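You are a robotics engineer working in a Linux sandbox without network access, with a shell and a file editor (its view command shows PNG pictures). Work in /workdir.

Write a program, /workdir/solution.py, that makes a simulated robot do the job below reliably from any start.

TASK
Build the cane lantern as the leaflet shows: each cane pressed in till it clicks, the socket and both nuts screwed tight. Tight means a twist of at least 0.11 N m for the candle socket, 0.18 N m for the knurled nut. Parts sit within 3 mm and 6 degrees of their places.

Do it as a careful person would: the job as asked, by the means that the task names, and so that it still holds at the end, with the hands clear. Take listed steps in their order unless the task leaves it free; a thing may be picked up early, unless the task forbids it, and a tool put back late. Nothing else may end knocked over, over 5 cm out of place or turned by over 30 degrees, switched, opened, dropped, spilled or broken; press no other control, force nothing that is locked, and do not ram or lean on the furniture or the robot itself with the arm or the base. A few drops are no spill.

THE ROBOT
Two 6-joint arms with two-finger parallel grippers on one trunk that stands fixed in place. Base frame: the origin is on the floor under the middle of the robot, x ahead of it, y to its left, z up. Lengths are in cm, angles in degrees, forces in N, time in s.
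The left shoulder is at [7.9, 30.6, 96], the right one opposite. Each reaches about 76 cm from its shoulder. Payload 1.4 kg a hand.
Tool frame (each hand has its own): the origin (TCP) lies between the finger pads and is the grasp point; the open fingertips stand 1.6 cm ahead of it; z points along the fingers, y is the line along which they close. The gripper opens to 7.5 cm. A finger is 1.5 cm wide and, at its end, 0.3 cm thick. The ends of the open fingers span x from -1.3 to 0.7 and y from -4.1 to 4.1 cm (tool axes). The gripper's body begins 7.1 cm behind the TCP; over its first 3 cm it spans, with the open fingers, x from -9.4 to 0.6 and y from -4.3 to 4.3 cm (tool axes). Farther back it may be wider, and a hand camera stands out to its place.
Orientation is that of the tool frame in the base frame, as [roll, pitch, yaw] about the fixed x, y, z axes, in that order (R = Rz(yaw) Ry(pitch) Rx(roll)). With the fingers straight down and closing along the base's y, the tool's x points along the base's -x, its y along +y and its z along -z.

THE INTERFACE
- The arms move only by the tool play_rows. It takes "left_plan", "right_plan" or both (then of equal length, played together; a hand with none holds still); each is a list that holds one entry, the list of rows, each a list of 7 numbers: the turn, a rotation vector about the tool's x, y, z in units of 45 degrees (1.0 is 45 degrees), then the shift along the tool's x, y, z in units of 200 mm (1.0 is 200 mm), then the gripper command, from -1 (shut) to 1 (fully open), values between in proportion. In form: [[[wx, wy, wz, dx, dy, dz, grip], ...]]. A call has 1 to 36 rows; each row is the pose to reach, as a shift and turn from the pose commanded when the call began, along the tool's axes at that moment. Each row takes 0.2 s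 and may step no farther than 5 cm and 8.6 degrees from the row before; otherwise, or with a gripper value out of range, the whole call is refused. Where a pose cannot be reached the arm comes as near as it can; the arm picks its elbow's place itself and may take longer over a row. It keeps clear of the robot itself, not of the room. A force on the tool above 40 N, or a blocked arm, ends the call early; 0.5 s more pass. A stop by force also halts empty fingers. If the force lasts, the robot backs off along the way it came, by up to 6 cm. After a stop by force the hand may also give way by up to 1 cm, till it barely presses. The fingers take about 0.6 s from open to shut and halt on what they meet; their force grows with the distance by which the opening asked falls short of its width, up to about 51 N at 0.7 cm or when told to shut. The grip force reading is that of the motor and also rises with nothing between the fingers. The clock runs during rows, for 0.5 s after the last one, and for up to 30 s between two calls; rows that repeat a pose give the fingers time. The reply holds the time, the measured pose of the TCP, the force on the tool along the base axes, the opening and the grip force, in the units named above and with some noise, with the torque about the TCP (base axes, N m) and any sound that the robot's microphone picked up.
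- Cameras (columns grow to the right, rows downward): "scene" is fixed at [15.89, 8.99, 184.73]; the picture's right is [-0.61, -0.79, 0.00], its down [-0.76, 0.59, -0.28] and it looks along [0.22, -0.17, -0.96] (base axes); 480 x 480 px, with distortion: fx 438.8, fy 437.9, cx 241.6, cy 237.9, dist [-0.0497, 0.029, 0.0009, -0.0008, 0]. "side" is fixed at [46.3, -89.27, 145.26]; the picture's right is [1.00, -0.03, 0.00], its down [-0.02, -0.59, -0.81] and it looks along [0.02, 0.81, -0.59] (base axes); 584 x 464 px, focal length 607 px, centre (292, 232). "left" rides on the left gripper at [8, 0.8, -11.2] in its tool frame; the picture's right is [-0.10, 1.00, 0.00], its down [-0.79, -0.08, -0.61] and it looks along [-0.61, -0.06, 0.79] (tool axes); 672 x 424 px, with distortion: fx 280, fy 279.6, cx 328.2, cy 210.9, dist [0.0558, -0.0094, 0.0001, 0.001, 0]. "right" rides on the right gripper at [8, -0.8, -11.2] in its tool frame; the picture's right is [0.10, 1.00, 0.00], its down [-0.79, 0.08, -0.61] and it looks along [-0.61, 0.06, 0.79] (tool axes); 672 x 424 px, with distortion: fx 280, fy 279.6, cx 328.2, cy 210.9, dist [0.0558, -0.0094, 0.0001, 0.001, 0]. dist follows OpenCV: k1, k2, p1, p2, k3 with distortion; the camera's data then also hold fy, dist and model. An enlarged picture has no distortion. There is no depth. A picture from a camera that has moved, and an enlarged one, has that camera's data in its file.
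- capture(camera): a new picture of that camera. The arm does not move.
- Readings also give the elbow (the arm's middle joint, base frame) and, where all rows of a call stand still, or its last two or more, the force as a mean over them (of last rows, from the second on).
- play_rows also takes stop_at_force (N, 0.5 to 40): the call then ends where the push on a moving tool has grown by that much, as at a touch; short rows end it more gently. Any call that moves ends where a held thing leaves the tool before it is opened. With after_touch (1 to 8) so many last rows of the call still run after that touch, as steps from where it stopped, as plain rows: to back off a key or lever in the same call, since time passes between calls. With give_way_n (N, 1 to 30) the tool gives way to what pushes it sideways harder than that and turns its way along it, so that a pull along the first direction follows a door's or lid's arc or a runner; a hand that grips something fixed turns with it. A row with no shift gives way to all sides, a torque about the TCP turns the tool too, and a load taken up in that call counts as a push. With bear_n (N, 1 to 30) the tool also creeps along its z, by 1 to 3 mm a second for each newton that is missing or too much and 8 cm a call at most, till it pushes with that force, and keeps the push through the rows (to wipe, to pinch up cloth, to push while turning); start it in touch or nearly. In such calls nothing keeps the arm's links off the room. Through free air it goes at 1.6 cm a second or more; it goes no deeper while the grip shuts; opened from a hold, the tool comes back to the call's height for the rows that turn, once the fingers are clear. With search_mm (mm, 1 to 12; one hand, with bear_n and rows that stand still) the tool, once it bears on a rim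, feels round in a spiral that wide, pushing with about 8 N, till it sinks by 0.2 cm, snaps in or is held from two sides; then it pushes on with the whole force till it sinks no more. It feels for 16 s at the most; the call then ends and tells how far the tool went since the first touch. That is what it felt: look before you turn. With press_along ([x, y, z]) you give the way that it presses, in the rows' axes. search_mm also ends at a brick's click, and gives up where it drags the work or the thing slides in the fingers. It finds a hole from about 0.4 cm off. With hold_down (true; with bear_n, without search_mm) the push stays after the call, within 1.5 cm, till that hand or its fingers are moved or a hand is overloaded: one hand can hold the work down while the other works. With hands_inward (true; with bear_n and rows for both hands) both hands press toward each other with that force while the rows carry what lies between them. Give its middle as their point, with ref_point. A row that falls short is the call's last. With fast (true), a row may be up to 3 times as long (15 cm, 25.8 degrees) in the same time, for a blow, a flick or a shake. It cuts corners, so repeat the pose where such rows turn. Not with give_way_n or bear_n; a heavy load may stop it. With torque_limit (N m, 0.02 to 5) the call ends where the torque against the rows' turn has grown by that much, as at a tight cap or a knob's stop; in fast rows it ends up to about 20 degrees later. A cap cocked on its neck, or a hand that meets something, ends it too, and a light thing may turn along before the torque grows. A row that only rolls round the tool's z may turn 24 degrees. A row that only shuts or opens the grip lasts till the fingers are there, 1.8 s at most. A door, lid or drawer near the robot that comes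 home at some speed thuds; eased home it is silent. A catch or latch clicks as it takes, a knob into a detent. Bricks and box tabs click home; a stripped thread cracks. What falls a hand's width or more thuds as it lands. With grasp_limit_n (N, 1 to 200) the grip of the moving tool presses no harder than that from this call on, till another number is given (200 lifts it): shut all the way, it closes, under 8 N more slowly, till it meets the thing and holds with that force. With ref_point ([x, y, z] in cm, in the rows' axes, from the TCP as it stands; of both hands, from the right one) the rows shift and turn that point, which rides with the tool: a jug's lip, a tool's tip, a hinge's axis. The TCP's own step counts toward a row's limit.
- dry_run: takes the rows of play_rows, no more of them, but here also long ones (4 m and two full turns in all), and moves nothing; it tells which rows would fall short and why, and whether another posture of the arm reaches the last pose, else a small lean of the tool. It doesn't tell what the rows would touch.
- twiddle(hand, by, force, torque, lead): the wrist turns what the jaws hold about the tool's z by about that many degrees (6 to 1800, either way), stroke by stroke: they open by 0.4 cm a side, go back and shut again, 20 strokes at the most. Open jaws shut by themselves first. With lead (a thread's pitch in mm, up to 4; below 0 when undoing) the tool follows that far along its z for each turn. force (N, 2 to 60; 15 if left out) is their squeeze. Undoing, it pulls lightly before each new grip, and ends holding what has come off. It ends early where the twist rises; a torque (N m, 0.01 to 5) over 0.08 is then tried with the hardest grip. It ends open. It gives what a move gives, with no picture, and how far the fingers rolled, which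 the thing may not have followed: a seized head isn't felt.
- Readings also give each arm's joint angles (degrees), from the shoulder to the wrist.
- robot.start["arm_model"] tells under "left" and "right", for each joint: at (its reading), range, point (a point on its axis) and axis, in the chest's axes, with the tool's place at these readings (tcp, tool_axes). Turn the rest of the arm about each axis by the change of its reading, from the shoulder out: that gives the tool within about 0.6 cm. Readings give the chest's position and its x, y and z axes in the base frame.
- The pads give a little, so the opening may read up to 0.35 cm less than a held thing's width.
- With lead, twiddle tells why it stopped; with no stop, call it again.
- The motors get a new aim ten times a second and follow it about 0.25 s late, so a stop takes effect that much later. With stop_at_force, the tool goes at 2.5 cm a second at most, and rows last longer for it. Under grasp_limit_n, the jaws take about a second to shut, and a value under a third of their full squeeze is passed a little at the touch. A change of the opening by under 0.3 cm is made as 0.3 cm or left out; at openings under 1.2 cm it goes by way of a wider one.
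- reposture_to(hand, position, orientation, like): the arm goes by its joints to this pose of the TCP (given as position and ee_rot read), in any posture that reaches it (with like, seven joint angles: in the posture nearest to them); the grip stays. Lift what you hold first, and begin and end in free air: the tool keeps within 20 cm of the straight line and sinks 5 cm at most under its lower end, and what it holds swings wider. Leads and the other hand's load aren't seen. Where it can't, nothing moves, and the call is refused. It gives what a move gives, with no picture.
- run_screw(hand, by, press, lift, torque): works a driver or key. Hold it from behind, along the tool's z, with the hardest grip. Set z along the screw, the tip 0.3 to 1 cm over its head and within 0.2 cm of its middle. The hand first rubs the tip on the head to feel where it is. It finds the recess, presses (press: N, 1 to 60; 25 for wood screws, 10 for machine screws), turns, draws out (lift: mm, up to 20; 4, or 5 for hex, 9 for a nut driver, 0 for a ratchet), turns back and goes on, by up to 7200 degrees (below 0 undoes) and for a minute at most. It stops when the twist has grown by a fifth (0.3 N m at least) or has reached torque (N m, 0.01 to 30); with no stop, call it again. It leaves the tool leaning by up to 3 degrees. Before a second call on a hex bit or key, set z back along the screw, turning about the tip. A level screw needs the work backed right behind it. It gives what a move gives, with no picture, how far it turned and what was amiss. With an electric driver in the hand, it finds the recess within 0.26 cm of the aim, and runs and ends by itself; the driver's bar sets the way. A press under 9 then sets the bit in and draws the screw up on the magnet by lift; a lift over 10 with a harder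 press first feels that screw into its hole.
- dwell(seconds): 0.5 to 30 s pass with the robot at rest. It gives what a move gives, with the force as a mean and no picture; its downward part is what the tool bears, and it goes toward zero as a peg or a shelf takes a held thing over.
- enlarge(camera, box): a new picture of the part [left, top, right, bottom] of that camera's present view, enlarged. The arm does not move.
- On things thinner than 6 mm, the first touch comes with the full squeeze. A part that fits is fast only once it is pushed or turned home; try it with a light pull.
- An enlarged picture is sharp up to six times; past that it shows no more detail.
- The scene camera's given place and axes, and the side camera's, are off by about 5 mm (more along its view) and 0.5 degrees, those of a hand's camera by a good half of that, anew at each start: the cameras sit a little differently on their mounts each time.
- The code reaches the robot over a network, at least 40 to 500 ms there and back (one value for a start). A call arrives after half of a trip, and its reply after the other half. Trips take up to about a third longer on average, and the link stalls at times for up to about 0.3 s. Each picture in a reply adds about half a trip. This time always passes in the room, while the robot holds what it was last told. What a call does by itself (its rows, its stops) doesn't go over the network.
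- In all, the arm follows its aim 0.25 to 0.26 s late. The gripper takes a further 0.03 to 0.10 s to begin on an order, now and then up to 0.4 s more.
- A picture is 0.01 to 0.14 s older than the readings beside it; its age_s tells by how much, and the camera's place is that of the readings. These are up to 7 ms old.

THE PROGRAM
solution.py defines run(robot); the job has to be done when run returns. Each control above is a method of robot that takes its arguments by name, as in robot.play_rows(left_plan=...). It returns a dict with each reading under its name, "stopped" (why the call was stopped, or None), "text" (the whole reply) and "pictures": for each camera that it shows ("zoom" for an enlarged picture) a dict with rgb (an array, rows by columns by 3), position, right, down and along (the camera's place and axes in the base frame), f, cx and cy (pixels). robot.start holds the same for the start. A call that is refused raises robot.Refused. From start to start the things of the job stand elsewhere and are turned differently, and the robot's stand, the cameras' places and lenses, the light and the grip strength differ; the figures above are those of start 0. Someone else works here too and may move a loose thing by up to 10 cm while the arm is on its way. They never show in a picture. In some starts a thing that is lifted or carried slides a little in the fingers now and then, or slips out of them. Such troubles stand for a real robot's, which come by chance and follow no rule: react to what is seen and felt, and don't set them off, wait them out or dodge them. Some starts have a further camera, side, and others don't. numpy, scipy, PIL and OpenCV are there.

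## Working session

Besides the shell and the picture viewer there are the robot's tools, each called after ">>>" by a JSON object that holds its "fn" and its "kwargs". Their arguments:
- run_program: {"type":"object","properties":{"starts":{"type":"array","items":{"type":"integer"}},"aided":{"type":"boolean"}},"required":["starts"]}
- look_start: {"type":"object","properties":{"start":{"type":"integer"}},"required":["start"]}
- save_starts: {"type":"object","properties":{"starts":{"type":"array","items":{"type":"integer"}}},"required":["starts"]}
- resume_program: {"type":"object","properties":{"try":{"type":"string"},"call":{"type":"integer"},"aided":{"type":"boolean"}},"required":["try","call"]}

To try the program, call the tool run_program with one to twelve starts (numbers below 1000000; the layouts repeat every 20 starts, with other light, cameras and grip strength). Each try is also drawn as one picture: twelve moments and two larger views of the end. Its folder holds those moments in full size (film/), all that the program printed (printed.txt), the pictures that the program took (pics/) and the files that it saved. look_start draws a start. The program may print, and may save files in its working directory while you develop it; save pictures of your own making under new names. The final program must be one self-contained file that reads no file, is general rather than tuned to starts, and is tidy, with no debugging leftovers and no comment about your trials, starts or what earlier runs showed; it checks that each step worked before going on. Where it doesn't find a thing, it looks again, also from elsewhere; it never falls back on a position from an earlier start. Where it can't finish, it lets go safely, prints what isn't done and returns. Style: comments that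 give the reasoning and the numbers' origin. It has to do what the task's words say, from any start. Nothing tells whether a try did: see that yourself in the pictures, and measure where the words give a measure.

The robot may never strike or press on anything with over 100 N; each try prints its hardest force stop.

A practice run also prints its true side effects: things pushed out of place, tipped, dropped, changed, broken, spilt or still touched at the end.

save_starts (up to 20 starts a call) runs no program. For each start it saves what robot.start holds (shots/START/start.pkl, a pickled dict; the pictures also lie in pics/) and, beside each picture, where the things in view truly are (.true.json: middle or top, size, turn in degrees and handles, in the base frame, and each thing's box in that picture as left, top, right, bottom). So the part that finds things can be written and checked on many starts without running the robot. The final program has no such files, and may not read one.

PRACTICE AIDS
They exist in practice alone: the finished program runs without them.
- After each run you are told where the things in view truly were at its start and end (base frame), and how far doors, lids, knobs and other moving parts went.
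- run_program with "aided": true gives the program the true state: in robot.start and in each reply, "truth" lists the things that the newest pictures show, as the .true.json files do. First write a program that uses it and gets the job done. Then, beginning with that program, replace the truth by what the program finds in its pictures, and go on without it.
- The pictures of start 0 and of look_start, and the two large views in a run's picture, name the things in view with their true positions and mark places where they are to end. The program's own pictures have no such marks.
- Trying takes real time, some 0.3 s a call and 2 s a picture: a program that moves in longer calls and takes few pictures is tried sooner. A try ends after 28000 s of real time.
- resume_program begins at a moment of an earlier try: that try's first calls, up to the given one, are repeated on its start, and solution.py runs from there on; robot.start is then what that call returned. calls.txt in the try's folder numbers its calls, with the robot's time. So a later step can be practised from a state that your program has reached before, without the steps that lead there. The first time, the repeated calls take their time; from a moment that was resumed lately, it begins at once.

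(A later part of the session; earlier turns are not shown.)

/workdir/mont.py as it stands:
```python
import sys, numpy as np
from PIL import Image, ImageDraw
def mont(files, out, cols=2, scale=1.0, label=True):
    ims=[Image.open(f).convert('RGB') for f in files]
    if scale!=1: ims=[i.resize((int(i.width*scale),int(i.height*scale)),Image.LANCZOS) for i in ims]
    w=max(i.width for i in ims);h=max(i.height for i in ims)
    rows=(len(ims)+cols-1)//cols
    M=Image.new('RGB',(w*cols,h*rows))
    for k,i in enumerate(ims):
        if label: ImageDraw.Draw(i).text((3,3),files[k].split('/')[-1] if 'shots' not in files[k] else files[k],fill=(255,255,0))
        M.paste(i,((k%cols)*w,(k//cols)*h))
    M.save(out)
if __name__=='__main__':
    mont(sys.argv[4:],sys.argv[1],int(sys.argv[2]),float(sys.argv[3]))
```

```bash
cd /workdir; cat src/h_hands.py
```

```text
# ---------------------------------------------------------------- choosing how to hold a part

LEANS = (0, 10, 20, 30, 38, 45, 50, 53, 55, 57, 60, 66, 72)  # leaning forward reaches farther, but sees and steers less well
Plan = namedtuple('Plan', 'cost arm take put angle')  # take and put are poses of the hand; angle is a stroke from put


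class Planner:
    """Weighs the ways in which a hand can get at a part: by reach, room and a free line of sight."""

    def __init__(self, bench):
        self.bench = bench

    def cost(self, arm, hand, opening, barrels, rise):
        """What it costs to have the hand at this pose and to come and go by way of the pose rise above it."""
        pinch = carried(hand, PINCH)
        roll = wrapped(heading_of(hand) - bearing(pinch - arm.shoulder))
        if abs(roll) > 112:
            return np.inf
        slack = arm.slack(hand)
        if slack < 0 or arm.slack(raised(hand, rise)) < 0:
            return np.inf
        points = np.vstack([hand_points(opening), hand_points(round(opening - 1.3, 1))])
        bulk = carried(hand, points)
        beside = barrels[flat_distance(barrels[:, :3], pinch) > barrels[:, 2]]
        around = beside[beside[:, 4] > bulk[:, 2].min()]
        way = [hand] + self.bench.climb(arm, raised(hand, rise), self.bench.headroom(), points)[:-1]
        room = min(min(clearance(carried(T, points), around) for T in way), bulk[points[:, 2] < -5, 2].min() - self.bench.table)
        if room < 0.2:
            return np.inf
        eye = carried(raised(hand, rise), arm.seat[:3, 3])
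        below = pinch - np.linspace(0, min(pinch[2] - self.bench.table - 0.5, 6), 5)[:, None] * UP
        sight = hidden(eye, below, around) + hidden(eye, beyond(eye, below, self.bench.table), beside)
        return (max(0, 18 - slack) / 9) ** 2 + abs(roll) / 75 + 2 * max(0, 1.3 - room) ** 2 + sight

    def ways(self, arm, name, pose, hold, rise):
        """The costs and hand poses of one hold on a part at pose, for each turn at which the part looks the same."""
        grasp = grasp_of(name)
        here = name in self.bench.poses and flat_distance(self.bench.poses[name][:3, 3], pose[:3, 3]) < 0.1
        barrels = self.bench.barrels([] if here else [name], near=pose[:3, 3])
        hands = [pose @ upright(0, yaw) @ hold for yaw in np.arange(0, 359, grasp.period or 7.5)]
        swing = bearing(pose[:3, 3] - arm.shoulder)
        hands.sort(key=lambda hand: wrapped(heading_of(hand) - swing))
        return [(self.cost(arm, hand, grasp.opening, barrels, rise), hand) for hand in hands]

    def best_way(self, *how):
        return *min(self.ways(*how), key=lambda way: way[0]), 0

    def stroke(self, worth, *how):
        """The best arc for screwing, clockwise from above: its cost, the hand at its start, and its angle.  An
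        arc of `worth` degrees costs 1 for being no longer."""
        ways, best = self.ways(*how), (np.inf, None, 0)
        for first, last in product(range(len(ways)), repeat=2):
            if 5 <= first - last <= 18:
                angle = 7.5 * (first - last)
                cost = max(way[0] for way in ways[last:first + 1]) + worth / angle
                best = min(best, (cost, ways[first][1], angle), key=lambda arc: arc[0])
        return best

    @staticmethod
    def holds(name, lean):
        """Hand poses in the part's frame, a little higher if the camera would otherwise come down on the table."""
        grasp = grasp_of(name)
        holds = [pinching(grasp.pinch + grasp.tip * UP, heading, lean) for heading in grasp.headings]
        return [raised(T, np.clip(0.3 - carried(T, hand_points(grasp.opening))[:, 2].min(), 0, 0.45)) for T in holds]

    def plan(self, name, start, end, most_lean=45, arms=None, worth=0):
        """The cheapest way to bring a part from one pose to another, or None.  It has to stay upright, so the
        hand leans alike at both.  With no start, only the end counts; with worth, a stroke follows there."""
        best, rise = Plan(np.inf, None, None, None, 0), rise_over(name)
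        for lean, arm in product([lean for lean in LEANS if lean <= most_lean], arms or self.bench.arms):
            for hold in self.holds(name, lean) if lean_cost(lean) < best.cost else ():
                take = (0, None) if start is None else self.best_way(arm, name, start, hold, rise)
                if take[0] + lean_cost(lean) < best.cost:
                    put = self.stroke(worth, arm, name, end, hold, rise) if worth else self.best_way(arm, name, end, hold, rise)
                    best = min(best, Plan(take[0] + put[0] + lean_cost(lean), arm, take[1], *put[1:]), key=lambda p: p.cost)
        return best if best.arm else None

    def free_places(self, radius, without, gap):
        """Places on the table where a thing of this radius has a gap to all else."""
        top = self.bench.top_view
        inside = (top.distance_to(~top.top | ~top.likely) > radius + 1.5) & (np.abs(top.grid[..., 1]) < 50)
        places = top.along_ray(top.grid[::4, ::4][inside[::4, ::4]], 0) - self.bench.scene_error
        places[:, 2] = self.bench.table
        barrels = self.bench.barrels(without)
        return places[(flat_distance(places[:, None], barrels[:, :3]) - barrels[:, 2]).min(1) > radius + gap]


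def lean_cost(lean):
    return (lean / 22) ** 2


def rise_over(name):
    """How far above its grip the hand has to be for the fingertips to clear the part."""
    return SHAPES[kind_of(name)].height - grasp_of(name).tip + 2


# ---------------------------------------------------------------- taking and putting

class Hands:
    """The motions that all steps are made of.  A hand pose that is planned on a thing goes along with it."""

    def __init__(self, bench):
        self.bench = bench

    def approach(self, arm, name, marker, hand):
        """Hover over a part, look at the thing that marks its place, and come down with the fingers open."""
        bench, grasp, rise = self.bench, grasp_of(name), rise_over(name)
        planned = levelled(bench.poses[marker], bench.table)
        bench.travel(arm, raised(hand, rise), grasp.opening)
        bench.spot(arm, marker, 1.5)
        moved = bench.poses[marker] @ inv(planned) @ hand
        if flat_distance(moved[:3, 3], hand[:3, 3]) > 1.5:
            raise Setback('the %s has shifted, so its grasp is planned anew' % marker)
        hand = frame(moved[:3, 3], rot((heading_of(moved) - heading_of(hand)) * UP) @ hand[:3, :3]) @ frame([0, -arm.middle, 0])
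        arm.move(raised(hand, rise), speed=3)
        arm.name = name
        for height in [h for h in (2.0, 1.0, 0.4) if h < rise]:
            arm.steer(raised(hand, height))
        arm.settle(hand, 0.2, 0.25)

    @staticmethod
    def has_hold(arm):
        return -0.5 < arm.width - grasp_of(arm.name).width < 0.3

    def close_on(self, arm, pose):
        """Shut the fingers on a part at pose.  They draw it into their middle plane."""
        arm.grip(0, grasp_of(arm.name).force)
        if not self.has_hold(arm):
            raise Lost(arm.name)
        arm.origin, arm.held = (arm.pose, pose), inv(arm.pose) @ pose
        arm.held[1, 3] += arm.middle - self.pinch_in_hand(arm)[1]

    @staticmethod
    def pinch_in_hand(arm):
        grasp = grasp_of(arm.name)
        pinches = [carried(arm.held @ upright(0, yaw), grasp.pinch + grasp.tip * UP) for yaw in np.arange(0, 359, grasp.period or 360)]
        return min(pinches, key=lambda point: np.linalg.norm(point - PINCH))

    @staticmethod
    def lift(arm, shape, height):
        arm.load, arm.weight = shape, grasp_of(arm.name).weight
        arm.move(*arm.way_up(arm.pose, height), speed=4)

    def look_in_hand(self, arm):
        """Measure how the load sits in the fingers, with a wider search if it seems to have slid.  Only the part
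        of its outline that has bare table behind it is trusted."""
        guess, about = arm.pose @ arm.held, arm.pose @ frame(PINCH)
        view = arm.look(carried(guess, arm.load.hull(1.5)))
        shape = arm.load + self.bench.screens_round(levelled(guess, guess[2, 3]), material=arm.load.barrels[0][5])
        fit, wide = Fit(view, shape, guess, IN_HAND, 0.5, about), Fit(view, shape, guess, SLID, 1.5, about)
        if wide.support > max(fit.support + 0.1, 0.7):
            fit = wide
        if fit.support > 0.55:
            arm.held = inv(arm.pose) @ fit.pose
        if fit.support > 0.7 and not grasp_of(arm.name).period:
            arm.middle += 0.5 * (self.pinch_in_hand(arm)[1] - arm.middle)
        return fit.support

    @staticmethod
    def holding_at(arm, hand, place):
        """The pose nearest to hand that has the load stand at place, or at a turn of it that looks the same."""
        load, period = inv(place) @ hand @ arm.held, grasp_of(arm.name).period
        yaw = bearing((rot(np.degrees(np.cross(load[:3, 2], UP))) @ load[:3, :3])[:, 0])
        return place @ upright(0, yaw - wrapped(yaw, period) if period else yaw) @ inv(arm.held)

    def let_go(self, arm):
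        arm.grip(grasp_of(arm.name).opening)
        name, arm.name, arm.load = arm.name, None, None
        arm.move(*arm.way_up(arm.pose, rise_over(name)), speed=5)

    def set_down(self, arm, hand, place):
        """Stand the load on the table, which may be half a centimetre from where it is thought to be."""
        name, shape, goal = arm.name, arm.load, self.holding_at(arm, hand, place)
        self.bench.travel(arm, raised(goal, 1.8))
        self.look_in_hand(arm)
        goal = self.holding_at(arm, hand, place)
        arm.steer(raised(goal, 1.0))
        self.feel_down(arm, goal, 0.9, -1.0)
        arm.weight = 0.0
        arm.steer(raised(arm.pose, -0.1), learn=False)
        self.bench.poses[name], self.bench.shapes[name] = levelled(arm.pose @ arm.held, self.bench.table), shape
        self.let_go(arm)

    @staticmethod
    def height_over(arm, goal):
        return carried(arm.pose, arm.tip[:3, 3])[2] - carried(goal, arm.tip[:3, 3])[2]

    def feel_down(self, arm, goal, start, end):
        """Sink from start to end above goal, or till the tool no longer follows.  Returns the height reached."""
        for height in np.linspace(start, end, int(np.ceil((start - end) / 0.35)) + 1)[1:]:
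            arm.steer(raised(goal, height), learn=False)
            if self.height_over(arm, goal) > height + 0.3:
                break
        return self.height_over(arm, goal)

    def aim(self, arm, marker, hand, seat):
        """The hand's pose for the load in its seat.  The camera rides with the load, so the arm's errors cancel out."""
        self.bench.spot(arm, marker, 1.0)
        return self.holding_at(arm, hand, self.bench.poses[marker] @ frame(seat))

    def look_ahead(self, arm, marker, hand, seat):
        """Make sure from on high that the thing that is to take the load is still there."""
        bench = self.bench
        high = bench.climb(arm, self.holding_at(arm, hand, bench.poses[marker] @ frame(seat)), bench.headroom())[-1]
        places = [frame(high[:3, 3] - back * toward(heading_of(high)), high[:3, :3]) for back in (0, 3, 6, 9)]
        views = [arm.view_from(T, arm.width) for T in places]
        rim = carried(bench.poses[marker], bench.shapes[marker].hull(0))
        shown = [view.shows(view.project(rim)).mean() - 0.05 * k - (arm.slack(T) < 0) for k, (view, T) in enumerate(zip(views, places))]
        bench.travel(arm, places[np.argmax(shown)])
        bench.spot(arm, marker, 2.5)

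    def line_up(self, arm, marker, hand, seat, mouth, hover):
        """Bring the load to just over the mouth of its seat, with a look before and after the last descent."""
        self.bench.travel(arm, raised(self.holding_at(arm, hand, self.bench.poses[marker] @ frame(seat)), hover))
        goal = self.aim(arm, marker, hand, seat)
        for height in [hover - 0.4] + ([mouth + 1.3] if hover > mouth + 2 else []) + [mouth + 0.8]:
            arm.steer(raised(goal, height))
        return self.aim(arm, marker, hand, seat)

    def sink(self, arm, goal, start, rest):
        """Go down from start above goal, with a light push if the load stops short of rest.  Returns its height."""
        arm.settle(raised(goal, start))
        height = self.feel_down(arm, goal, start, -0.3)
        for force in (3, 5, 5, 5):
            if height < rest + 0.1:
                break
            arm.press(raised(goal, height - 0.1), force)
            before, height = height, self.height_over(arm, goal)
            if force == 5 and before - height < 0.1:
                break
        return height

    def sound_mouth(self, arm, goal, mouth):
        """Set the load down beside its seat's middle, on the mouth, to learn its true height in the hand.

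        The picture tells its direction from the camera well, so it is corrected along that line.
        """
        beside = nudged(goal, np.r_[0.7 * toward(heading_of(goal) + 90), 0, 0, 0])
        arm.settle(raised(beside, mouth + 0.6), 0.15)
        arm.press(raised(beside, self.feel_down(arm, beside, mouth + 0.6, mouth - 0.8) - 0.1), 3)
        error, sight = self.height_over(arm, goal) - mouth, arm.held[:3, 3] - arm.seat[:3, 3]
        arm.steer(raised(beside, mouth + error + 1.2), learn=False)
        arm.held = nudged(arm.held, np.r_[error * sight / -(goal[2, :3] @ sight), 0, 0, 0])

    @staticmethod
    def likeliest(fitting, misses):
        """Where a seat is most likely to lie (ahead, aside) from where the pictures put it, given the landings
        that missed it.  Pictures err most along the line of sight, and a thread takes only within a millimetre."""
        offsets = np.array(list(product(np.arange(-0.5, 0.7, 0.02), np.arange(-0.36, 0.37, 0.02))))
        odds = np.exp(-0.5 * np.sum(((offsets - [fitting.ahead, 0]) / [0.13, 0.09]) ** 2, 1))
        for miss in misses:
            odds *= 1 - 0.85 * np.exp(-(flat_distance(offsets, miss) / 0.09) ** 2)
        return offsets[np.argmax(odds)]

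    def lower_into(self, arm, marker, hand, seat, fitting, hover):
        """Start the load in its seat, feeling about for it in small hops.  Returns the hand's pose for the load
        right home."""
        bench, depth, arm.heard = self.bench, fitting.mouth - fitting.rest, ''
        self.look_ahead(arm, marker, hand, seat)
        for _ in range(3):
            bench.travel(arm, bench.backdrop(arm, raised(self.holding_at(arm, hand, bench.poses[marker] @ frame(seat)), hover)))
            self.look_in_hand(arm)
            aim = self.line_up(arm, marker, hand, seat, fitting.mouth, hover)
            if depth < 0.5:  # too shallow to tell in from out by the pictures' heights
                self.sound_mouth(arm, aim, fitting.mouth)
                aim = self.holding_at(arm, hand, bench.poses[marker] @ frame(seat))
            axes, misses, drift = toward(heading_of(aim) + np.array([0, 90])), [], np.zeros(2)
            for _ in range(10):
                offset = self.likeliest(fitting, misses)
                goal = nudged(aim, np.r_[(offset - drift) @ axes, 0, 0, 0])
                if misses or depth < 0.5:
                    arm.steer(raised(goal, fitting.mouth + 0.7), learn=False)
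                height = self.sink(arm, goal, fitting.mouth + 0.35, fitting.rest)
                if height < fitting.rest + min(0.5, depth / 2):
                    return nudged(aim, np.r_[offset @ axes, 0, 0, 0])
                misses.append(axes @ gap_to(aim @ arm.tip, arm.pose @ arm.tip)[:3])
                drift += 0.4 * (misses[-1] - offset)  # the last push tends to carry the load the same way each time
                arm.steer(raised(goal, fitting.mouth + 1.2), learn=False)
            arm.move(raised(goal, hover), speed=3)
        raise Setback('the %s would not go in' % arm.name)

    @staticmethod
    def snap_in(arm, goal):
        """Press a cane home.  Its click comes at 13 to 18 N."""
        for force in (9, 13, 16, 19, 23, 28):
            if 'snap' not in arm.heard:
                arm.press(goal, force)
        arm.steer(goal, learn=False)
        return 'snap' in arm.heard

    @staticmethod
    def turn(arm, hand, first, last, press=0.0, **options):
        """Swing the hand clockwise, from first to last degrees past this pose, about the upright axis between its
        pads, and press down along it.  Returns whether the pads have kept to that axis; they stray by up to 0.45."""
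        axis = frame(carried(hand, PINCH + [0, arm.middle, 0]))
        angles = np.linspace(first, last, int(np.ceil(abs(last - first) / 7.6)) + 1)
        rows = [arm.sprung(arm.as_read(axis @ upright(0, -angle) @ inv(axis) @ hand), -press * UP, PINCH) for angle in angles]
        played = arm.play(arm.line(arm.command, rows[0], 4) + rows[1:] + rows[-1:], **options)
        return (played or arm.met_twist) and flat_distance(carried(arm.pose, PINCH), axis[:3, 3]) < 0.65

    def screw(self, arm, hand, angle, piece, idle):
        """One stroke, in pieces so that the lantern is not swung far once the part is down.  True if it is down.

        idle collects the twists read in free turns: they are the wrist's own friction.
        """
        for first in np.arange(0, angle, piece):
            if not self.turn(arm, hand, first, min(first + piece, angle), press=7, torque_limit=0.15):
                break
            if arm.met_twist or arm.twist > np.median(idle) + 0.1:
                return True
            idle.append(arm.twist)
        return False

    def pull_tight(self, arm, hand, twist):
        """Inch on till the twist read has reached the one given.  Returns the most that it reached.

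        The foot alone would turn along at about 0.16 N m; pressed down with 12 N it holds three times that.
        """
        most = 0.0
        for first in np.arange(0, 37.5, 1.25):
            if most > twist or not self.turn(arm, hand, first, first + 1.25, press=12):
                break
            most = max(most, arm.twist)
        return most
```

```bash
cd /workdir; cat src/i_build.py; cat dev_hooks.py x11.py mk.sh sb.sh
```

```text
# ---------------------------------------------------------------- the job

THREAD_PITCH = 0.125
HALVES = (range(1, 7), range(8, 14))  # the stations on either side of the line through the posts


class Builder:
    """The leaflet's steps.  Each can be begun again after a setback."""

    def __init__(self, robot):
        self.arms = [Arm(robot, side) for side in ('right', 'left')]
        self.bench = Bench(robot, self.arms)
        self.planner, self.hands = Planner(self.bench), Hands(self.bench)
        self.fitted = {}  # the parts on the lantern, with their seats in its frame
        self.racked = {arm.side: list(range(6)) for arm in self.arms}
        self.halves = None
        self.thread_left = {}  # how far each screwed part is reckoned to stand above its seat

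    # Keeping the books

    def loose(self):
        return [name for name in LOOSE if name not in self.fitted]

    def note_fitted(self, name, seat):
        self.fitted[name] = seat
        shape = BARE_FOOT
        for station in HOLES:
            if 'cane %d' % station not in self.fitted:
                shape += FOOT_HOLE.at(STATIONS[station])
        for part, place in self.fitted.items():
            added = SHAPES[kind_of(part)].at(place)
            shape += added.as_screen() if kind_of(part) in ('socket', 'candle', 'glass', 'nut') else added
        self.bench.shapes['foot'] = shape

    def note_racked(self, side, places):
        self.racked[side], self.bench.shapes[side + ' rack'] = places, rack_with(places)

    def seat_of(self, name, station=None):
        return FITTINGS[kind_of(name)].seat * UP + (0 if station is None else STATIONS[station])

    def on_lantern(self, seat):
        return levelled(self.bench.poses['foot'], self.bench.table) @ frame(seat)

    # Making room

    def strain(self, places, yaw):
        """How hard the arms would have to stretch for a lantern at each of these places.

        With the fingers nearly upright they reach about 46 cm for screwing and 50 cm for pressing; within 36 cm
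        of the trunk they have little room.
        """
        stations = places[:, None] + carried(upright(0, yaw), STATIONS)
        right, left = (flat_distance(stations, arm.shoulder) for arm in self.arms)
        centre = np.min([flat_distance(places, arm.shoulder) for arm in self.arms], 0)
        posts = np.minimum(right, left)[:, list(POSTS)].max(1)
        canes = np.min([np.maximum(right[:, a].max(1), left[:, b].max(1)) for a, b in (HALVES, HALVES[::-1])], 0)
        cramped = 36 - flat_distance(places, np.zeros(3))
        return sum((excess.clip(0) / 3.5) ** 2 for excess in (centre - 45, posts - 46, canes - 50, cramped))

    def in_the_way(self, places):
        """For each loose part, whether it stands too near a lantern at each of these places."""
        return {name: flat_distance(places, self.bench.poses[name][:3, 3]) < PLATE_RADIUS + SHAPES[kind_of(name)].radius + 2
                for name in self.loose()}

    def place_foot(self):
        """Stand the foot where both arms can work on it, clearing as few things away as may be."""
        bench = self.bench
        bench.look_out('foot')
        start = levelled(bench.poses['foot'], bench.table)
        places = self.planner.free_places(PLATE_RADIUS, ['foot'] + self.loose(), 5)
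        crowd = sum(self.in_the_way(places).values())
        sites = [(cost, upright(place, yaw)) for yaw in range(0, 180, 15)
                 for cost, place in zip(self.strain(places, yaw) + 1.2 * crowd + 0.8, places) if cost < 8]
        sites.sort(key=lambda site: site[0])
        staying = self.strain(start[None, :3, 3], bearing(start[:3, 0]))[0]
        for cost, site in sites[:60]:
            if cost > staying:
                return
            blockers = [name for name, near in self.in_the_way(site[:3, 3]).items() if near]
            with bench.leaving_out(blockers):
                if not self.plan_foot(site):
                    continue
            if not all(self.shift(name, site) for name in blockers):
                continue
            bench.look_out('foot')
            plan = self.plan_foot(site)
            if plan:
                self.take('foot', plan)
                return self.hands.set_down(plan.arm, plan.put, site)
        raise Setback('there is no place for the foot')

    def plan_foot(self, site):
        return self.planner.plan('foot', levelled(self.bench.poses['foot'], self.bench.table), site)

    def shift(self, name, site, taker=None):
        """Move a loose part to a free place clear of the lantern's site, and handy for the arm that is to take it.
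        False if there is no way."""
        self.bench.look_out(name)
        seen = levelled(self.bench.poses[name], self.bench.table)
        inward = toward(bearing(self.bench.nearest_arm(seen[:3, 3]).shoulder - seen[:3, 3]))
        for nearer in (0, 0.6, 1.2):  # at full stretch, a thing may prove that much nearer than it looks from afar
            start = self.bench.poses[name] = frame(seen[:3, 3] + nearer * inward, seen[:3, :3])
            ideal, options = self.planner.plan(name, None, start, LEANS[-1]), []
            for place in self.parking_places(name, start, site, taker) if ideal else ():
                plan = self.planner.plan(name, start, place, LEANS[-1], [ideal.arm])
                options += [(plan, place)] if plan else []
                if plan and plan.cost < ideal.cost + 1.5:
                    break
            if options:
                plan, place = min(options, key=lambda option: option[0].cost)
                self.take(name, plan)
                self.hands.set_down(plan.arm, plan.put, place)
                return True
        return False

    def parking_places(self, name, start, site, taker):
        radius = SHAPES[kind_of(name)].radius
        places = self.planner.free_places(radius, [name], 3)
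        places = places[flat_distance(places, site[:3, 3]) > PLATE_RADIUS + radius + 4]
        barrels = np.vstack([self.bench.barrels([name]), [*site[:2, 3], PLATE_RADIUS, 0, 0]])
        gap = (flat_distance(places[:, None], barrels[:, :3]) - barrels[:, 2]).min(1) - radius
        mover = self.bench.nearest_arm(start[:3, 3])
        far = flat_distance(start[:3, 3], mover.shoulder)
        handy = max(40, far - 24)  # a hand that leans far forward cannot come close
        cost = (np.abs(flat_distance(places, mover.shoulder) - handy) - 5).clip(0) / 3 + (7 - gap).clip(0) / 2
        cost += flat_distance(places, start[:3, 3]) / 20 + (31 - flat_distance(places, np.zeros(3))).clip(0)
        passed_on = cost + (flat_distance(places, (taker or mover).shoulder) - 43).clip(0) / 2
        return [frame(place, start[:3, :3]) for each in (passed_on, cost) for place in places[np.argsort(each)[:24:2]]]

    # Taking a part and fitting it

    def take(self, name, plan):
        bench = self.bench
        self.hands.approach(plan.arm, name, name, plan.take)
        self.hands.close_on(plan.arm, bench.poses[name])
        del bench.poses[name]
        self.hands.lift(plan.arm, bench.shapes[name], 2.5)

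    def fetch(self, name, seat):
        """Take a loose part in a hold that suits its seat.  If that is much more awkward than the seat itself
        demands, the part is first moved to a better place, by the other arm if need be."""
        bench, planner, worth = self.bench, self.planner, 100 if FITTINGS[kind_of(name)].twist else 0
        for patience in (1.3, 1.7, np.inf) if worth else (2.2, 2.6, np.inf):
            bench.look_out(name)
            start, end = levelled(bench.poses[name], bench.table), self.on_lantern(seat)
            ideals = [ideal for arm in self.arms if (ideal := planner.plan(name, None, end, arms=[arm], worth=worth))]
            if not ideals:
                break
            ideal = min(ideals, key=lambda plan: plan.cost + (plan.arm is not bench.nearest_arm(start[:3, 3])))
            plan = planner.plan(name, start, end, worth=worth)
            if plan and plan.cost < ideal.cost + patience:
                self.take(name, plan)
                return plan
            if patience < np.inf:
                self.shift(name, bench.poses['foot'], ideal.arm)
        raise Setback('the %s cannot be brought to its place' % name)

    def hover_over(self, name, seat):
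        """The height over its seat at which a part clears all that stands under it."""
        radius, lantern = SHAPES[kind_of(name)].radius, self.bench.shapes['foot']
        tops = [b[4] for b in lantern.barrels + lantern.screens if flat_distance(seat, b[:3]) < radius + b[2]]
        return max(FITTINGS[kind_of(name)].mouth, max(tops) - seat[2]) + 1.5

    def fit(self, name, station=None):
        """Put a part in its place.  One that is screwed gets its first turn before it is let go."""
        seat, fitting, hands = self.seat_of(name, station), FITTINGS[kind_of(name)], self.hands
        plan = self.fetch(name, seat)
        arm = plan.arm
        goal = hands.lower_into(arm, 'foot', plan.put, seat, fitting, self.hover_over(name, seat))
        resting = raised(goal, hands.height_over(arm, goal))
        if fitting.twist:
            hands.screw(arm, resting, plan.angle, 67.5, [0.05])
            self.thread_left[name] = fitting.rest - THREAD_PITCH * plan.angle / 360
            resting = arm.pose
        arm.steer(resting, learn=False)
        self.leave(arm, seat)

    def leave(self, arm, seat):
        if not self.hands.has_hold(arm):
            raise Lost(arm.name)
        self.note_fitted(arm.name, seat)
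        self.hands.let_go(arm)

    def fit_nut(self, name):
        """Nuts and posts are paired from right to left, so that neither nut has to cross over."""
        taken = [seat[0] for part, seat in self.fitted.items() if kind_of(part) == 'nut']
        posts = sorted((k for k in POSTS if STATIONS[k, 0] not in taken), key=lambda k: self.on_lantern(STATIONS[k])[1, 3])
        nuts = sorted((part for part in self.loose() if kind_of(part) == 'nut'), key=lambda part: self.bench.poses[part][1, 3])
        self.fit(name, posts[nuts.index(name)])

    def fit_cane(self, side):
        """Press the nearest cane of an arm's rack into the farthest free hole of its half, so that none of
        them stands in the camera's way."""
        bench, hands, rack = self.bench, self.hands, side + ' rack'
        arm = next(arm for arm in self.arms if arm.side == side)
        self.halves = self.halves or self.share_out_holes()
        free = [k for k in self.halves[side] if 'cane %d' % k not in self.fitted]
        station = max(free, key=lambda k: flat_distance(self.on_lantern(STATIONS[k])[:3, 3], arm.shoulder))
        name, seat, place = 'cane %d' % station, self.seat_of('cane', station), min(self.racked[side])
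        start = levelled(bench.poses[rack], bench.table) @ frame(RACK_PLACES[place])
        plan = self.planner.plan(name, start, self.on_lantern(seat), arms=[arm])
        if not plan:
            raise Setback('a cane is out of reach')
        hands.approach(arm, name, rack, plan.take)
        hands.close_on(arm, bench.poses[rack] @ frame(RACK_PLACES[place]))
        self.note_racked(side, [k for k in self.racked[side] if k != place])
        hands.lift(arm, CANE, RACK_TOP + 1)
        goal = hands.lower_into(arm, 'foot', plan.put, seat, FITTINGS['cane'], self.hover_over(name, seat))
        if not hands.snap_in(arm, goal):
            raise Setback('a cane did not click')
        self.leave(arm, seat)

    def share_out_holes(self):
        def stretch(halves):
            return max(flat_distance(carried(self.bench.poses['foot'], STATIONS[half]), arm.shoulder).max()
                       for arm, half in zip(self.arms, halves))
        return dict(zip(('right', 'left'), min((HALVES, HALVES[::-1]), key=stretch)))

    def tighten(self, name):
        """Screw a part down stroke by stroke.  Pressing on it keeps the foot from turning along."""
        bench, hands, seat = self.bench, self.hands, self.fitted[name]
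        grasp, fitting = grasp_of(name), FITTINGS[kind_of(name)]
        plan = self.planner.plan(name, None, self.on_lantern(seat), worth=150)
        if not plan:
            raise Setback('the %s is out of reach' % name)
        arm, angle = plan.arm, plan.angle
        hand = raised(plan.put, 0.2)  # pressing sinks the fingertips that much, and rubbing on the ring would pass for twist
        hold = inv(self.on_lantern(seat)) @ hand @ frame([0, -arm.middle, 0])
        hands.approach(arm, name, 'foot', raised(hand, self.thread_left[name]))
        idle, down = [0.05], False
        for _ in range(int(3500 / angle)):
            arm.grip(0, 200 if down else 30)
            if not hands.has_hold(arm):
                raise Setback('the fingers missed the %s' % name)
            start = bench.poses['foot'] @ frame(seat) @ hold
            start = raised(start, hands.height_over(arm, start))
            if down:
                # The readings scatter by 0.04 N m, so the twist is taken well past the one asked.
                down, twist = False, hands.pull_tight(arm, start, np.median(idle) + 1.3 * fitting.twist + 0.1)
                if twist - np.median(idle) > fitting.twist + 0.06:
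                    arm.steer(arm.pose, learn=False)
                    return hands.let_go(arm)
            else:
                down = hands.screw(arm, start, angle, 67.5 if self.thread_left[name] > 0.2 else 22.5, idle)
            turned = wrapped(heading_of(start) - heading_of(arm.pose))
            self.thread_left[name] = max(0.0, self.thread_left[name] - THREAD_PITCH * turned / 360)
            arm.steer(arm.pose, learn=False)
            arm.grip(grasp.opening)
            bench.spot(arm, 'foot', 1.5)
            start = raised(bench.poses['foot'] @ frame(seat) @ hold, self.thread_left[name])
            hands.turn(arm, raised(start, 0.5), wrapped(heading_of(start) - heading_of(arm.pose)), 0)
            arm.settle(start, 0.2, 0.25)
        raise Setback('the %s does not get tight' % name)

    # Setbacks

    def put_back(self, arm):
        """Return the load to where it was taken."""
        hand, pose = arm.origin
        if kind_of(arm.name) != 'cane':
            return self.hands.set_down(arm, hand, levelled(pose, self.bench.table))
        rack = arm.side + ' rack'
        place = int(np.argmin(flat_distance(carried(self.bench.poses[rack], RACK_PLACES), pose[:3, 3])))
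        goal = self.hands.lower_into(arm, rack, hand, RACK_PLACES[place], INTO_RACK, INTO_RACK.mouth + 1.5)
        arm.steer(goal, learn=False)
        self.note_racked(arm.side, self.racked[arm.side] + [place])
        self.hands.let_go(arm)

    def empty_hands(self):
        for arm in self.arms:
            if arm.load:
                arm.grip(arm.opening)
            if arm.load and self.hands.has_hold(arm):
                self.put_back(arm)
            elif arm.name:
                self.hands.let_go(arm)

    def recover(self, setback):
        """Get both hands empty and clear, and find again whatever is not where it was."""
        self.empty_hands()
        bench, lost = self.bench, setback.name if isinstance(setback, Lost) else None
        large = [name for name in ('foot', 'left rack', 'right rack') if name == lost or name not in bench.poses]
        if lost or large or any(name not in bench.poses for name in self.loose()):
            bench.survey(large + self.loose())
        if 'foot' in large:
            bench.look_out('foot')

    def attempt(self, step, recover):
        """Try a step up to five times, whatever goes wrong.  Returns the last setback if it never worked."""
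        setback = None
        for _ in range(5):
            try:
                if setback:
                    recover(setback)
                step()
                return None
            except Exception as trouble:
                setback = trouble
        return setback

    def prepare(self):
        self.bench.poses.clear()
        self.bench.survey(list(self.bench.shapes))
        self.bench.calibrate()

    def withdraw(self):
        self.empty_hands()
        for arm in self.arms:
            self.bench.park(arm)

    def steps(self):
        return [('finding the parts', self.prepare), ('standing the foot ready', self.place_foot),
                ('starting the socket', partial(self.fit, 'socket')),
                ('tightening the socket', partial(self.tighten, 'socket')),
                ('the candle', partial(self.fit, 'candle')), ('the glass', partial(self.fit, 'glass')),
                *[('cane %d' % (k + 1), partial(self.fit_cane, 'right' if k < 6 else 'left')) for k in range(12)],
                ('the ring', partial(self.fit, 'ring')),
                ('starting nut 1', partial(self.fit_nut, 'nut 1')), ('tightening nut 1', partial(self.tighten, 'nut 1')),
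                ('starting nut 2', partial(self.fit_nut, 'nut 2')), ('tightening nut 2', partial(self.tighten, 'nut 2'))]


def run(robot):
    builder = Builder(robot)
    steps = builder.steps()
    while steps and not (setback := builder.attempt(steps[0][1], builder.recover)):
        steps.pop(0)
    if builder.attempt(builder.withdraw, lambda _: None):
        print('The hands could not be drawn clear.')
    if steps:
        print('Stopped because %s.  Not done: %s.' % (setback, ', '.join(what for what, _ in steps)))
    else:
        print('The lantern is built.')

# ======================================================= DEV HOOKS
import pickle,base64,time,sys,traceback
np.set_printoptions(precision=2,suppress=True,linewidth=200)
class D: n=0;pic=0;plays=[];t=0;truth=None;ck=0;save=True
def log(*a):
    with open('log.txt','a') as f: print('[%d %.0fs]'%(D.n,D.t),*a,file=f)
def fm(T): return '%s yaw %.1f tilt %.1f'%(T[:3,3],bearing(T[:3,0]),tilt_of(T))
class Spy:
    def __init__(s,r): s.r=r;s.start=r.start;s.Refused=r.Refused
    def __getattr__(s,k):
        def call(**kw):
            rep=getattr(s.r,k)(**kw);D.n+=1;D.t=rep.get('time',D.t);D.truth=rep.get('truth',D.truth)
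            extra={a:b for a,b in rep.items() if not a.startswith(('left_','right_','chest')) and a not in('time','text','pictures','truth') and b is not None and 'joints allow' not in a and k not in('enlarge','capture')}
            if extra: log('  ',k,extra)
            return rep
        return call
def overlay(fit):
    im=fit.view.rgb[...,::-1].copy()
    for c in fit.view.fingers:
        p=fit.view.project(c);cv2.polylines(im,[np.int32(p[ConvexHull(p).vertices])],True,(255,128,0),1)
    if hasattr(fit,'on_edge'):
      for p,o in zip(fit.pixels,fit.on_edge): cv2.circle(im,tuple(np.int32(p*16)),12,(0,255,0) if o else (0,0,255),-1,cv2.LINE_AA,4)
    return im
_fi=Fit.__init__
def _fit(s,view,shape,*a,**k):
    _fi(s,view,shape,*a,**k);D.pic+=1;nm='f%04d_%d.jpg'%(D.n,D.pic)
    log('   fit',nm,'r%.1f'%shape.radius,'sup %.2f n %d'%(s.support,s.count),'step',s.step)
    if D.save: cv2.imwrite(nm,overlay(s),[cv2.IMWRITE_JPEG_QUALITY,80])
Fit.__init__=_fit
_pl=Arm.play
def _play(s,commands,*a,**k):
    q0=s.q.copy();r=_pl(s,commands,*a,**k)
    D.plays.append((s.side,D.n,q0,[s.solve(c)[0] for c in commands[-4:]],s.solve(s.read)[0],s.q.copy(),k));return r
Arm.play=_play
def shot(robot,cam,pts,name):
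    v=View(robot.start0['pictures'][cam]) if hasattr(robot,'start0') and 0 else D.cams.get(cam)
    if v is None: return
    p=robot.enlarge(camera=cam,box=v.box_round(pts))['pictures']['zoom'];cv2.imwrite('s%04d_%s.jpg'%(D.n,name),p['rgb'][...,::-1])
def checkpoint(obj,name):
    import io
    class P(pickle.Pickler):
        def persistent_id(s,o): return 'robot' if isinstance(o,Spy) else None
        def reducer_override(s,o):
            if type(o).__name__ in CLS and not isinstance(o,type): return (dict,(),None,None,iter([('__cls',type(o).__name__),('__d',{k:v for k,v in o.__dict__.items() if k not in('_tones','warm','green','light')})]))
            return NotImplemented
    b=io.BytesIO();P(b).dump((obj,D.n,D.cams));import zlib;open('ck_%s.pkl'%name,'wb').write(zlib.compress(b.getvalue(),1));log('CHECKPOINT',name,'call',D.n)
CLS=('Bench','Arm','Shape','View','TopView','Builder','Grasp','Hold','Calibration','Hands','Planner')
def restore(robot,path):
    import io,zlib
    class U(pickle.Unpickler):
        def persistent_load(s,i): return robot
    memo={}
    def fix(o):
        if id(o) in memo: return memo[id(o)]
        if isinstance(o,dict) and '__cls' in o:
            c=globals()[o['__cls']];n=c.__new__(c);memo[id(o)]=n;n.__dict__.update({k:fix(v) for k,v in o['__d'].items()})
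            if c is View:n._tones=None
            if c is Shape and not hasattr(n,'block'): n.block=None
            return n
        if isinstance(o,dict): return {k:fix(v) for k,v in o.items()}
        if isinstance(o,(list,tuple)): return type(o)(fix(v) for v in o)
        return o
    raw=U(io.BytesIO(zlib.decompress(open(path,'rb').read()))).load();obj,D.n,D.cams=fix(raw);return obj
def dev_run(body):
    def run(robot):
        spy=Spy(robot);D.cams={c:View(p) for c,p in robot.start.get('pictures',{}).items() if c in('scene','side')};D.truth=robot.start.get('truth')
        try: body(spy)
        except Exception: log(traceback.format_exc())
        pickle.dump(D.plays,open('plays.pkl','wb'))
    return run
def tr(name):
    for t in D.truth or []:
        if t['name']==name: return {k:v for k,v in t.items() if k not in('name','box','size','foot_top_z')}
def sync(h,robot,n):
    D.n=n
    for a in h.arms: a.take_readings(robot.start);a.command=a.read.copy();a.opening=a.width;a.load=None
def ty(n): return (tr(n) or {}).get('yaw')

def _wrap(cls,name,before=None,after=None):
    f=getattr(cls,name);static=isinstance(cls.__dict__[name],staticmethod)
    def g(*a,**k):
        if before: log(name+'>',*before(*a,**k))
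        r=f(*a,**k)
        if after: log('  '+name,*after(r,*a,**k))
        return r
    setattr(cls,name,staticmethod(g) if static else g)
TN={'foot':'lantern foot','ring':'lantern ring','socket':'candle socket','candle':'short candle','glass':'lantern glass','cane':'lantern cane','nut':'knurled nut'}
def tnear(name,p):
    c=[t for t in D.truth or [] if t['name']==TN.get(kind_of(name),name)]
    if not c: return ''
    t=min(c,key=lambda t:flat_distance(t['centre'],p));return 'TRUE %s z%s yaw %s tilt %s'%(t['centre'][:2],t['foot_top_z'],t['yaw'],t['tilt'])
def _miss(arm,goal): return gap_to(goal@arm.tip,arm.pose@arm.tip)
_wrap(Arm,'steer',after=lambda r,s,goal,**k:('z %.2f'%(goal@s.tip)[2,3],'miss',_miss(s,goal)))
_wrap(Arm,'press',after=lambda r,s,goal,F:(F,'z %.2f'%(goal@s.tip)[2,3],'miss',_miss(s,goal),'F',s.reply[s.side+'_contact_force']))
_wrap(Arm,'grip',after=lambda r,s,*a:(a,'width',s.width))
_wrap(Bench,'spot',after=lambda r,s,arm,name,*a:(name,fm(s.poses[name]),tnear(name,s.poses[name][:3,3])))
_wrap(Hands,'look_in_hand',after=lambda r,s,arm,*a:(arm.name,'sup %.2f'%r,fm(arm.pose@arm.held),'pinch',s.pinch_in_hand(arm),'mid %.2f'%arm.middle,tnear(arm.name,arm.pose[:3,3])))
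_wrap(Hands,'approach',before=lambda s,arm,name,marker,hand:(arm.side,name,hand[:3,3],'heading %.0f lean %.0f'%(heading_of(hand),180-tilt_of(hand))))
_wrap(Hands,'lower_into',before=lambda s,arm,marker,hand,*a:(arm.side,arm.name,hand[:3,3],'heading %.0f lean %.0f'%(heading_of(hand),180-tilt_of(hand))),after=lambda r,s,arm,*a:('height %.2f'%s.height_over(arm,r),))
_wrap(Hands,'turn',after=lambda r,arm,hand,a,b,**k:('z %.2f'%carried(arm.pose,PINCH)[2],'%.0f-%.0f'%(a,b),k.get('press',''),'lag %.1f'%wrapped(heading_of(arm.pose)-heading_of(hand)+b),'off',carried(arm.pose,PINCH)-carried(hand,PINCH),'M %.2f'%arm.twist))
def drive(robot,B,first=0,last=99):
    for i,(what,step) in enumerate(B.steps()):
        if first<=i<=last:
            log('=== STEP',i,what);D.save=i>0;r=B.attempt(step,B.recover)
            if r: log('GAVE UP',i,what,r);print('GAVE UP',i,what,r);B.attempt(B.withdraw,lambda _:None);return
            checkpoint(B,'%02d'%i)
    B.withdraw()
    log('ALL DONE');print('ALL DONE')
def resume(robot,run,step):
    B=restore(robot,glob.glob('/workdir/runs/%s_*/ck_%02d.pkl'%(run,step))[0])
    B.__dict__.setdefault('thread_left',{})
    for s in B.racked: B.bench.shapes[s+' rack']=rack_with(B.racked[s])
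    for n in LOOSE: B.bench.shapes[n]=SHAPES[kind_of(n)]
    for n,s in list(B.fitted.items()): B.note_fitted(n,s)
    return B
import glob

def peek(arm,name):
    p=carried(arm.pose,PINCH);arm.look(p+np.array([[.3,.3,.3],[-.3,-.3,-.3],[.3,-.3,0],[-.3,.3,0]])*2)
    f=tr('lantern foot') or {};post=''
    if f: post=np.array(f['centre'][:2])+6.2*toward(np.array([0,180])+f['yaw'])[:,:2]
    log('   PEEK',tnear(name,p),'posts',str(post).replace('\n',''),'est',(arm.pose@arm.held)[:3,3] if arm.held is not None else '')

def things():
    return '; '.join('%s %s z%s y%s t%s'%(t['name'].split()[-1],t['centre'][:2],t['foot_top_z'][0],t['yaw'],t['tilt']) for t in D.truth or [] if 'cane' not in t['name'] or t['tilt']>5 or abs(t['foot_top_z'][0]-74.6)>.3)
_wrap(Builder,'recover',before=lambda s,e:('SETBACK',repr(e),[(a.side,a.name,a.width,a.reply['stopped']) for a in s.arms],''.join(l.split(', in ')[1].split()[0]+'>' for l in traceback.format_tb(e.__traceback__) if ', in g' not in l)))
_wrap(Bench,'scene_views',after=lambda r,s:())
_rd=Bench.read_off
def _read_off(s,views,names,error):
    if s.top_view is not None and D.truth: s.robot.capture(camera='scene');log('  TRUTH',things())
    r=_rd(s,views,names,error);log('  found',{k:(round(float(T[0,3]),1),round(float(T[1,3]),1)) for k,T in r[1].items()});return r
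Bench.read_off=_read_off
_wrap(Calibration,'discord',after=lambda r,s:('%.1f'%r,len(s.sightings)))
_wrap(Hands,'sink',after=lambda r,s,arm,*a:(arm.name,'%.2f'%r))
_sm=Hands.sound_mouth
def _sound(s,arm,*a):
    h=arm.held.copy();_sm(s,arm,*a);log('  sounded',arm.name,(arm.held-h)[:3,3])
Hands.sound_mouth=_sound
_lg=Hands.let_go
def _let_go(s,arm):
    name=arm.name;_lg(s,arm);b=s.bench
    if 'foot' in b.poses and flat_distance(arm.pose[:3,3],b.poses['foot'][:3,3])<9 and name!='foot':
        v=arm.look(carried(b.poses['foot'],FOOT.hull(1)));t=[x for x in D.truth or [] if flat_distance(x['centre'],arm.pose[:3,3])<12]
        pickle.dump((name,cv2.imencode('.jpg',v.rgb,[1,95])[1],v.pose,v.f,v.centre,v.fingers,b.poses['foot'],t),open('after_%04d.pkl'%D.n,'wb'));log('  after',name,tnear(name,carried(arm.pose,PINCH)),tnear('foot',arm.pose[:3,3]))
Hands.let_go=_let_go
@dev_run
def run(robot):
    drive(robot,Builder(robot))
#!/bin/bash
# mk.sh [dev script]: build solution.py
cd /workdir; cat src/[a-z]_*.py > solution.py
[ -n "$1" ] && cat dev_hooks.py $1 >> solution.py
python3 -c "import ast;ast.parse(open('solution.py').read())" && wc -l solution.py
for d in runs/$1_start*; do echo "== ${d##*start} $(grep -cE ' sink ' $d/log.txt) sinks"; grep -E "SETBACK|GAVE|Error|thud|crack|out of reach" $d/log.txt | sed "s/recover> SETBACK//;s/attempt><lambda>>//;s/\[('right.*\] //" | cut -c1-170 | head -${2:-5}; done
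```

```bash
cd /workdir; bash sb.sh 036 8; L=runs/036_start61/log.txt; n=$(grep -n "^\[781 " $L|head -1|cut -d: -f1); sed -n "$((n-16)),$((n+24))p" $L|cut -c1-210; ls runs/036_start61 | grep -v jpg | grep -v pkl
```

```text
== 60 8 sinks
[85 181s]  Setback('a move was cut short') attempt>place_foot><genexpr>>shift>set_down>travel>move>run_rows>
[523 895s]    play_rows {'stopped': 'stopped in row 21 (right hand): the held thing left the tool; the commanded pose is now the measured one', 'heard': 'thud, thud', 'st
[523 895s]  Setback('a move was cut short') attempt>fit_cane>lower_into>look_ahead>travel>move>run_rows>
[669 1141s]  ValueError('min() iterable argument is empty') attempt>fit_cane>
[669 1141s]  ValueError('min() iterable argument is empty') attempt>fit_cane>
[669 1141s]  ValueError('min() iterable argument is empty') attempt>fit_cane>
[669 1141s]  ValueError('min() iterable argument is empty') attempt>fit_cane>
[669 1141s] GAVE UP 11 cane 6 min() iterable argument is empty
== 61 16 sinks
[781 1412s]  Lost('the foot is not where it was') attempt>fit>lower_into>look_ahead>spot>best_fit>
[821 1486s]  Lost('the foot is not where it was') attempt>fit>lower_into>look_ahead>spot>best_fit>
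[861 1560s]  Lost('the foot is not where it was') attempt>fit>lower_into>look_ahead>spot>best_fit>
[901 1634s]  Lost('the foot is not where it was') attempt>fit>lower_into>look_ahead>spot>best_fit>
[941 1707s] GAVE UP 18 the ring the foot is not where it was
== 62 19 sinks
[83 173s]  Setback('a move was cut short') attempt>place_foot><genexpr>>shift>take>lift>move>run_rows>
== 63 98 sinks
[1202 1897s]  Setback('the ring would not go in') attempt>fit>lower_into>
[1507 2307s]  Setback('the ring would not go in') attempt>fit>lower_into>
[1706 2604s]  Lost('the foot is not where it was') attempt>tighten>approach>spot>best_fit>
[1721 2625s]  Lost('the foot is not where it was') attempt>tighten>approach>spot>best_fit>
[1742 2656s]  Setback('the fingers missed the nut 1') attempt>tighten>
[1753 2673s]  Setback('the fingers missed the nut 1') attempt>tighten>
[1764 2690s] GAVE UP 20 tightening nut 1 the fingers missed the nut 1
== 66 22 sinks
[450 806s]  Lost('the glass is not where it was') attempt>fit>fetch>take>close_on>
== 71 20 sinks
[51 96s]    play_rows {'left hand out of reach, approached as far as the arm can': "row 6 (row 6: the arm would meet the robot's body; short by 0.3 cm and 0.0 degrees)"}
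== 74 28 sinks
== 75 21 sinks
[849 1476s]  Setback('a move was cut short') attempt>fit_nut>fit>lower_into>sink>settle>steer>run_rows>
[862 1509s]  Lost('the nut 1 is not where it was') attempt>fit_nut>fit>fetch>look_out>
[904 1598s]  Lost('the nut 2 is not where it was') attempt>recover>survey>
[946 1685s]  Lost('the nut 2 is not where it was') attempt>recover>survey>
[988 1773s] GAVE UP 19 starting nut 1 the nut 2 is not where it was
== 76 22 sinks
== 77 30 sinks
[1077 1940s]  Lost('the foot is not where it was') attempt>fit_nut>fit>lower_into>line_up>aim>spot>best_fit>
[1104 1983s]  Lost('the foot is not where it was') attempt>recover>look_out>
[1119 2006s]  Lost('the foot is not where it was') attempt>recover>look_out>
[1134 2030s]  Lost('the foot is not where it was') attempt>recover>look_out>
[1149 2053s] GAVE UP 19 starting nut 1 the foot is not where it was
== 78 24 sinks
[832 1589s]  Lost('the foot is not where it was') attempt>fit>lower_into>look_ahead>spot>best_fit>
[916 1737s]  Lost('the nut 1 is not where it was') attempt>fit_nut>fit>fetch>shift>take>close_on>
== 79 167 sinks
[1037 1602s]  Setback('the ring would not go in') attempt>fit>lower_into>
[1342 1990s]  Setback('the ring would not go in') attempt>fit>lower_into>
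[1659 2387s]  Setback('the ring would not go in') attempt>fit>lower_into>
[1946 2755s]  Setback('the ring would not go in') attempt>fit>lower_into>
[2250 3141s] GAVE UP 18 the ring the ring would not go in
[764 1382s]   steer z 74.73 miss [0.02 0.07 0.04 0.13 0.06 0.04]
[765 1383s]   grip (2.2,) width 2.15
[767 1385s]   after cane 11 TRUE [34.2, 2.4] z[74.6, 82.8] yaw 149.0 tilt 0 TRUE [39.4, -1.0] z[74.0, 84.0] yaw 44.0 tilt 0
[767 1385s] CHECKPOINT 17 call 767
[767 1385s] === STEP 18 the ring
[769 1389s]    fit f0769_174.jpg r7.8 sup 0.99 n 376 step [-0.02  0.01 -0.01  0.09  0.04 -0.05]
[769 1389s]   spot ring [44.99 20.75 73.97] yaw 1.9 tilt 0.1 TRUE [45.5, 20.4] z[74.0, 75.4] yaw -178.0 tilt 0
[769 1389s] approach> left ring [43.81 14.66 75.88] heading -11 lean 0
[772 1398s]    fit f0772_175.jpg r7.8 sup 0.98 n 325 step [-0.03 -0.19  0.07  0.11 -0.02 -0.09]
[772 1398s]   spot ring [44.97 20.55 74.04] yaw 1.8 tilt 0.1 TRUE [45.5, 20.4] z[74.0, 75.4] yaw -178.0 tilt 0
[774 1401s]   steer z 76.93 miss [-0.02  0.12  0.09 -0.2  -0.36  0.08]
[775 1402s]   steer z 75.93 miss [-0.04  0.17 -0.06 -0.02  0.11  0.18]
[776 1403s]   steer z 75.33 miss [-0.04  0.05  0.01 -0.03  0.1   0.09]
[777 1404s]   steer z 74.93 miss [-0.05  0.01 -0.02 -0.01  0.2   0.09]
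[778 1406s]   grip (0, 200) width 3.25
[779 1408s] lower_into> left ring [34.63 -4.94 83.48] heading -46 lean 0
[781 1412s]    fit f0781_176.jpg r7.8 sup 0.00 n 0 step [0. 0. 0. 0. 0. 0.]
[781 1412s]    fit f0781_177.jpg r7.8 sup 0.00 n 0 step [0. 0. 0. 0. 0. 0.]
[781 1412s]    fit f0781_178.jpg r7.8 sup 0.00 n 0 step [0. 0. 0. 0. 0. 0.]
[781 1412s]    fit f0781_179.jpg r7.8 sup 0.00 n 0 step [0. 0. 0. 0. 0. 0.]
[781 1412s]    fit f0781_180.jpg r7.8 sup 0.00 n 0 step [0. 0. 0. 0. 0. 0.]
[781 1412s]    fit f0781_181.jpg r7.8 sup 0.00 n 0 step [ 1.03  0.44  0.01 -0.    0.   -0.02]
[781 1412s]    fit f0781_182.jpg r7.8 sup 0.00 n 0 step [0. 0. 0. 0. 0. 0.]
[781 1412s] recover> SETBACK Lost('the foot is not where it was') [('right', None, 2.15, None), ('left', 'ring', 3.25, None)] attempt>fit>lower_into>look_ahead>spot>best_fit>
[782 1414s]   grip (0,) width 3.25
[785 1420s]    fit f0785_183.jpg r7.8 sup 0.99 n 301 step [-0.1  -0.06 -0.02 -0.21 -0.07  2.14]
[785 1420s]    fit f0785_184.jpg r7.8 sup 0.99 n 301 step [-0.1  -0.06 -0.02 -0.21 -0.07  2.13]
[785 1420s]   look_in_hand ring sup 0.99 [45.26 20.5  76.18] yaw -0.6 tilt 0.5 pinch [-0.06 -0.04  1.55] mid 0.02 TRUE [45.8, 20.3] z[76.0, 77.6] yaw 179.0 tilt 0
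[786 1422s]   steer z 74.98 miss [ 0.06  0.04  0.09 -0.09 -0.38 -0.14]
[787 1423s]   steer z 74.56 miss [-0.02  0.04  0.02 -0.09 -0.29 -0.14]
[788 1424s]   steer z 74.24 miss [-0.13  0.06  0.01  0.06  0.09 -0.04]
[789 1426s]   steer z 73.93 miss [-0.13  0.11  0.17  0.06  0.09 -0.04]
[790 1427s]   steer z 73.61 miss [-0.12  0.11  0.48  0.16  0.08 -0.04]
[791 1428s]   steer z 73.99 miss [ 0.04 -0.01  0.09 -0.02 -0.19  0.1 ]
[792 1429s]   grip (4.6,) width 4.55
[803 1436s]   scene_views
[804 1436s]   TRUTH foot [39.4, -1.0] z74.0 y44.0 t0; candle [39.4, -1.0] z77.2 y88.0 t0; glass [39.5, -1.0] z75.8 y35.0 t0; ring [45.4, 20.4] z74.0 y-179.0 t0; socket [39.4, -1.0] z75.8 y-90.0 t0
[804 1436s]   found {'foot': (39.0, -0.5), 'ring': (45.1, 20.9), 'nut 1': (65.1, 3.1), 'nut 2': (67.4, 33.4)}
[806 1448s]    fit f0806_185.jpg r7.8 sup 0.89 n 457 step [0.06 0.08 0.13 0.18 0.1  0.09]
[806 1448s]   spot foot [39.03 -0.56 74.1 ] yaw -135.9 tilt 0.2 TRUE [39.4, -1.0] z[74.0, 84.0] yaw 44.0 tilt 0
[809 1462s]    fit f0809_186.jpg r7.8 sup 0.99 n 381 step [-0.26 -0.31 -0.04  0.04  0.04  1.48]
calls.txt
film
film.png
log.txt
pics
printed.txt
solution.py
```

```bash
cd /workdir; ls runs/036_start78/f0832*; python3 mont.py tmp/m.png 2 0.7 runs/036_start61/f0781_176.jpg runs/036_start78/$(ls runs/036_start78 | grep f0832 | head -1)
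```

```text
runs/036_start78/f0832_177.jpg
runs/036_start78/f0832_178.jpg
runs/036_start78/f0832_179.jpg
runs/036_start78/f0832_180.jpg
runs/036_start78/f0832_181.jpg
runs/036_start78/f0832_182.jpg
runs/036_start78/f0832_183.jpg
```

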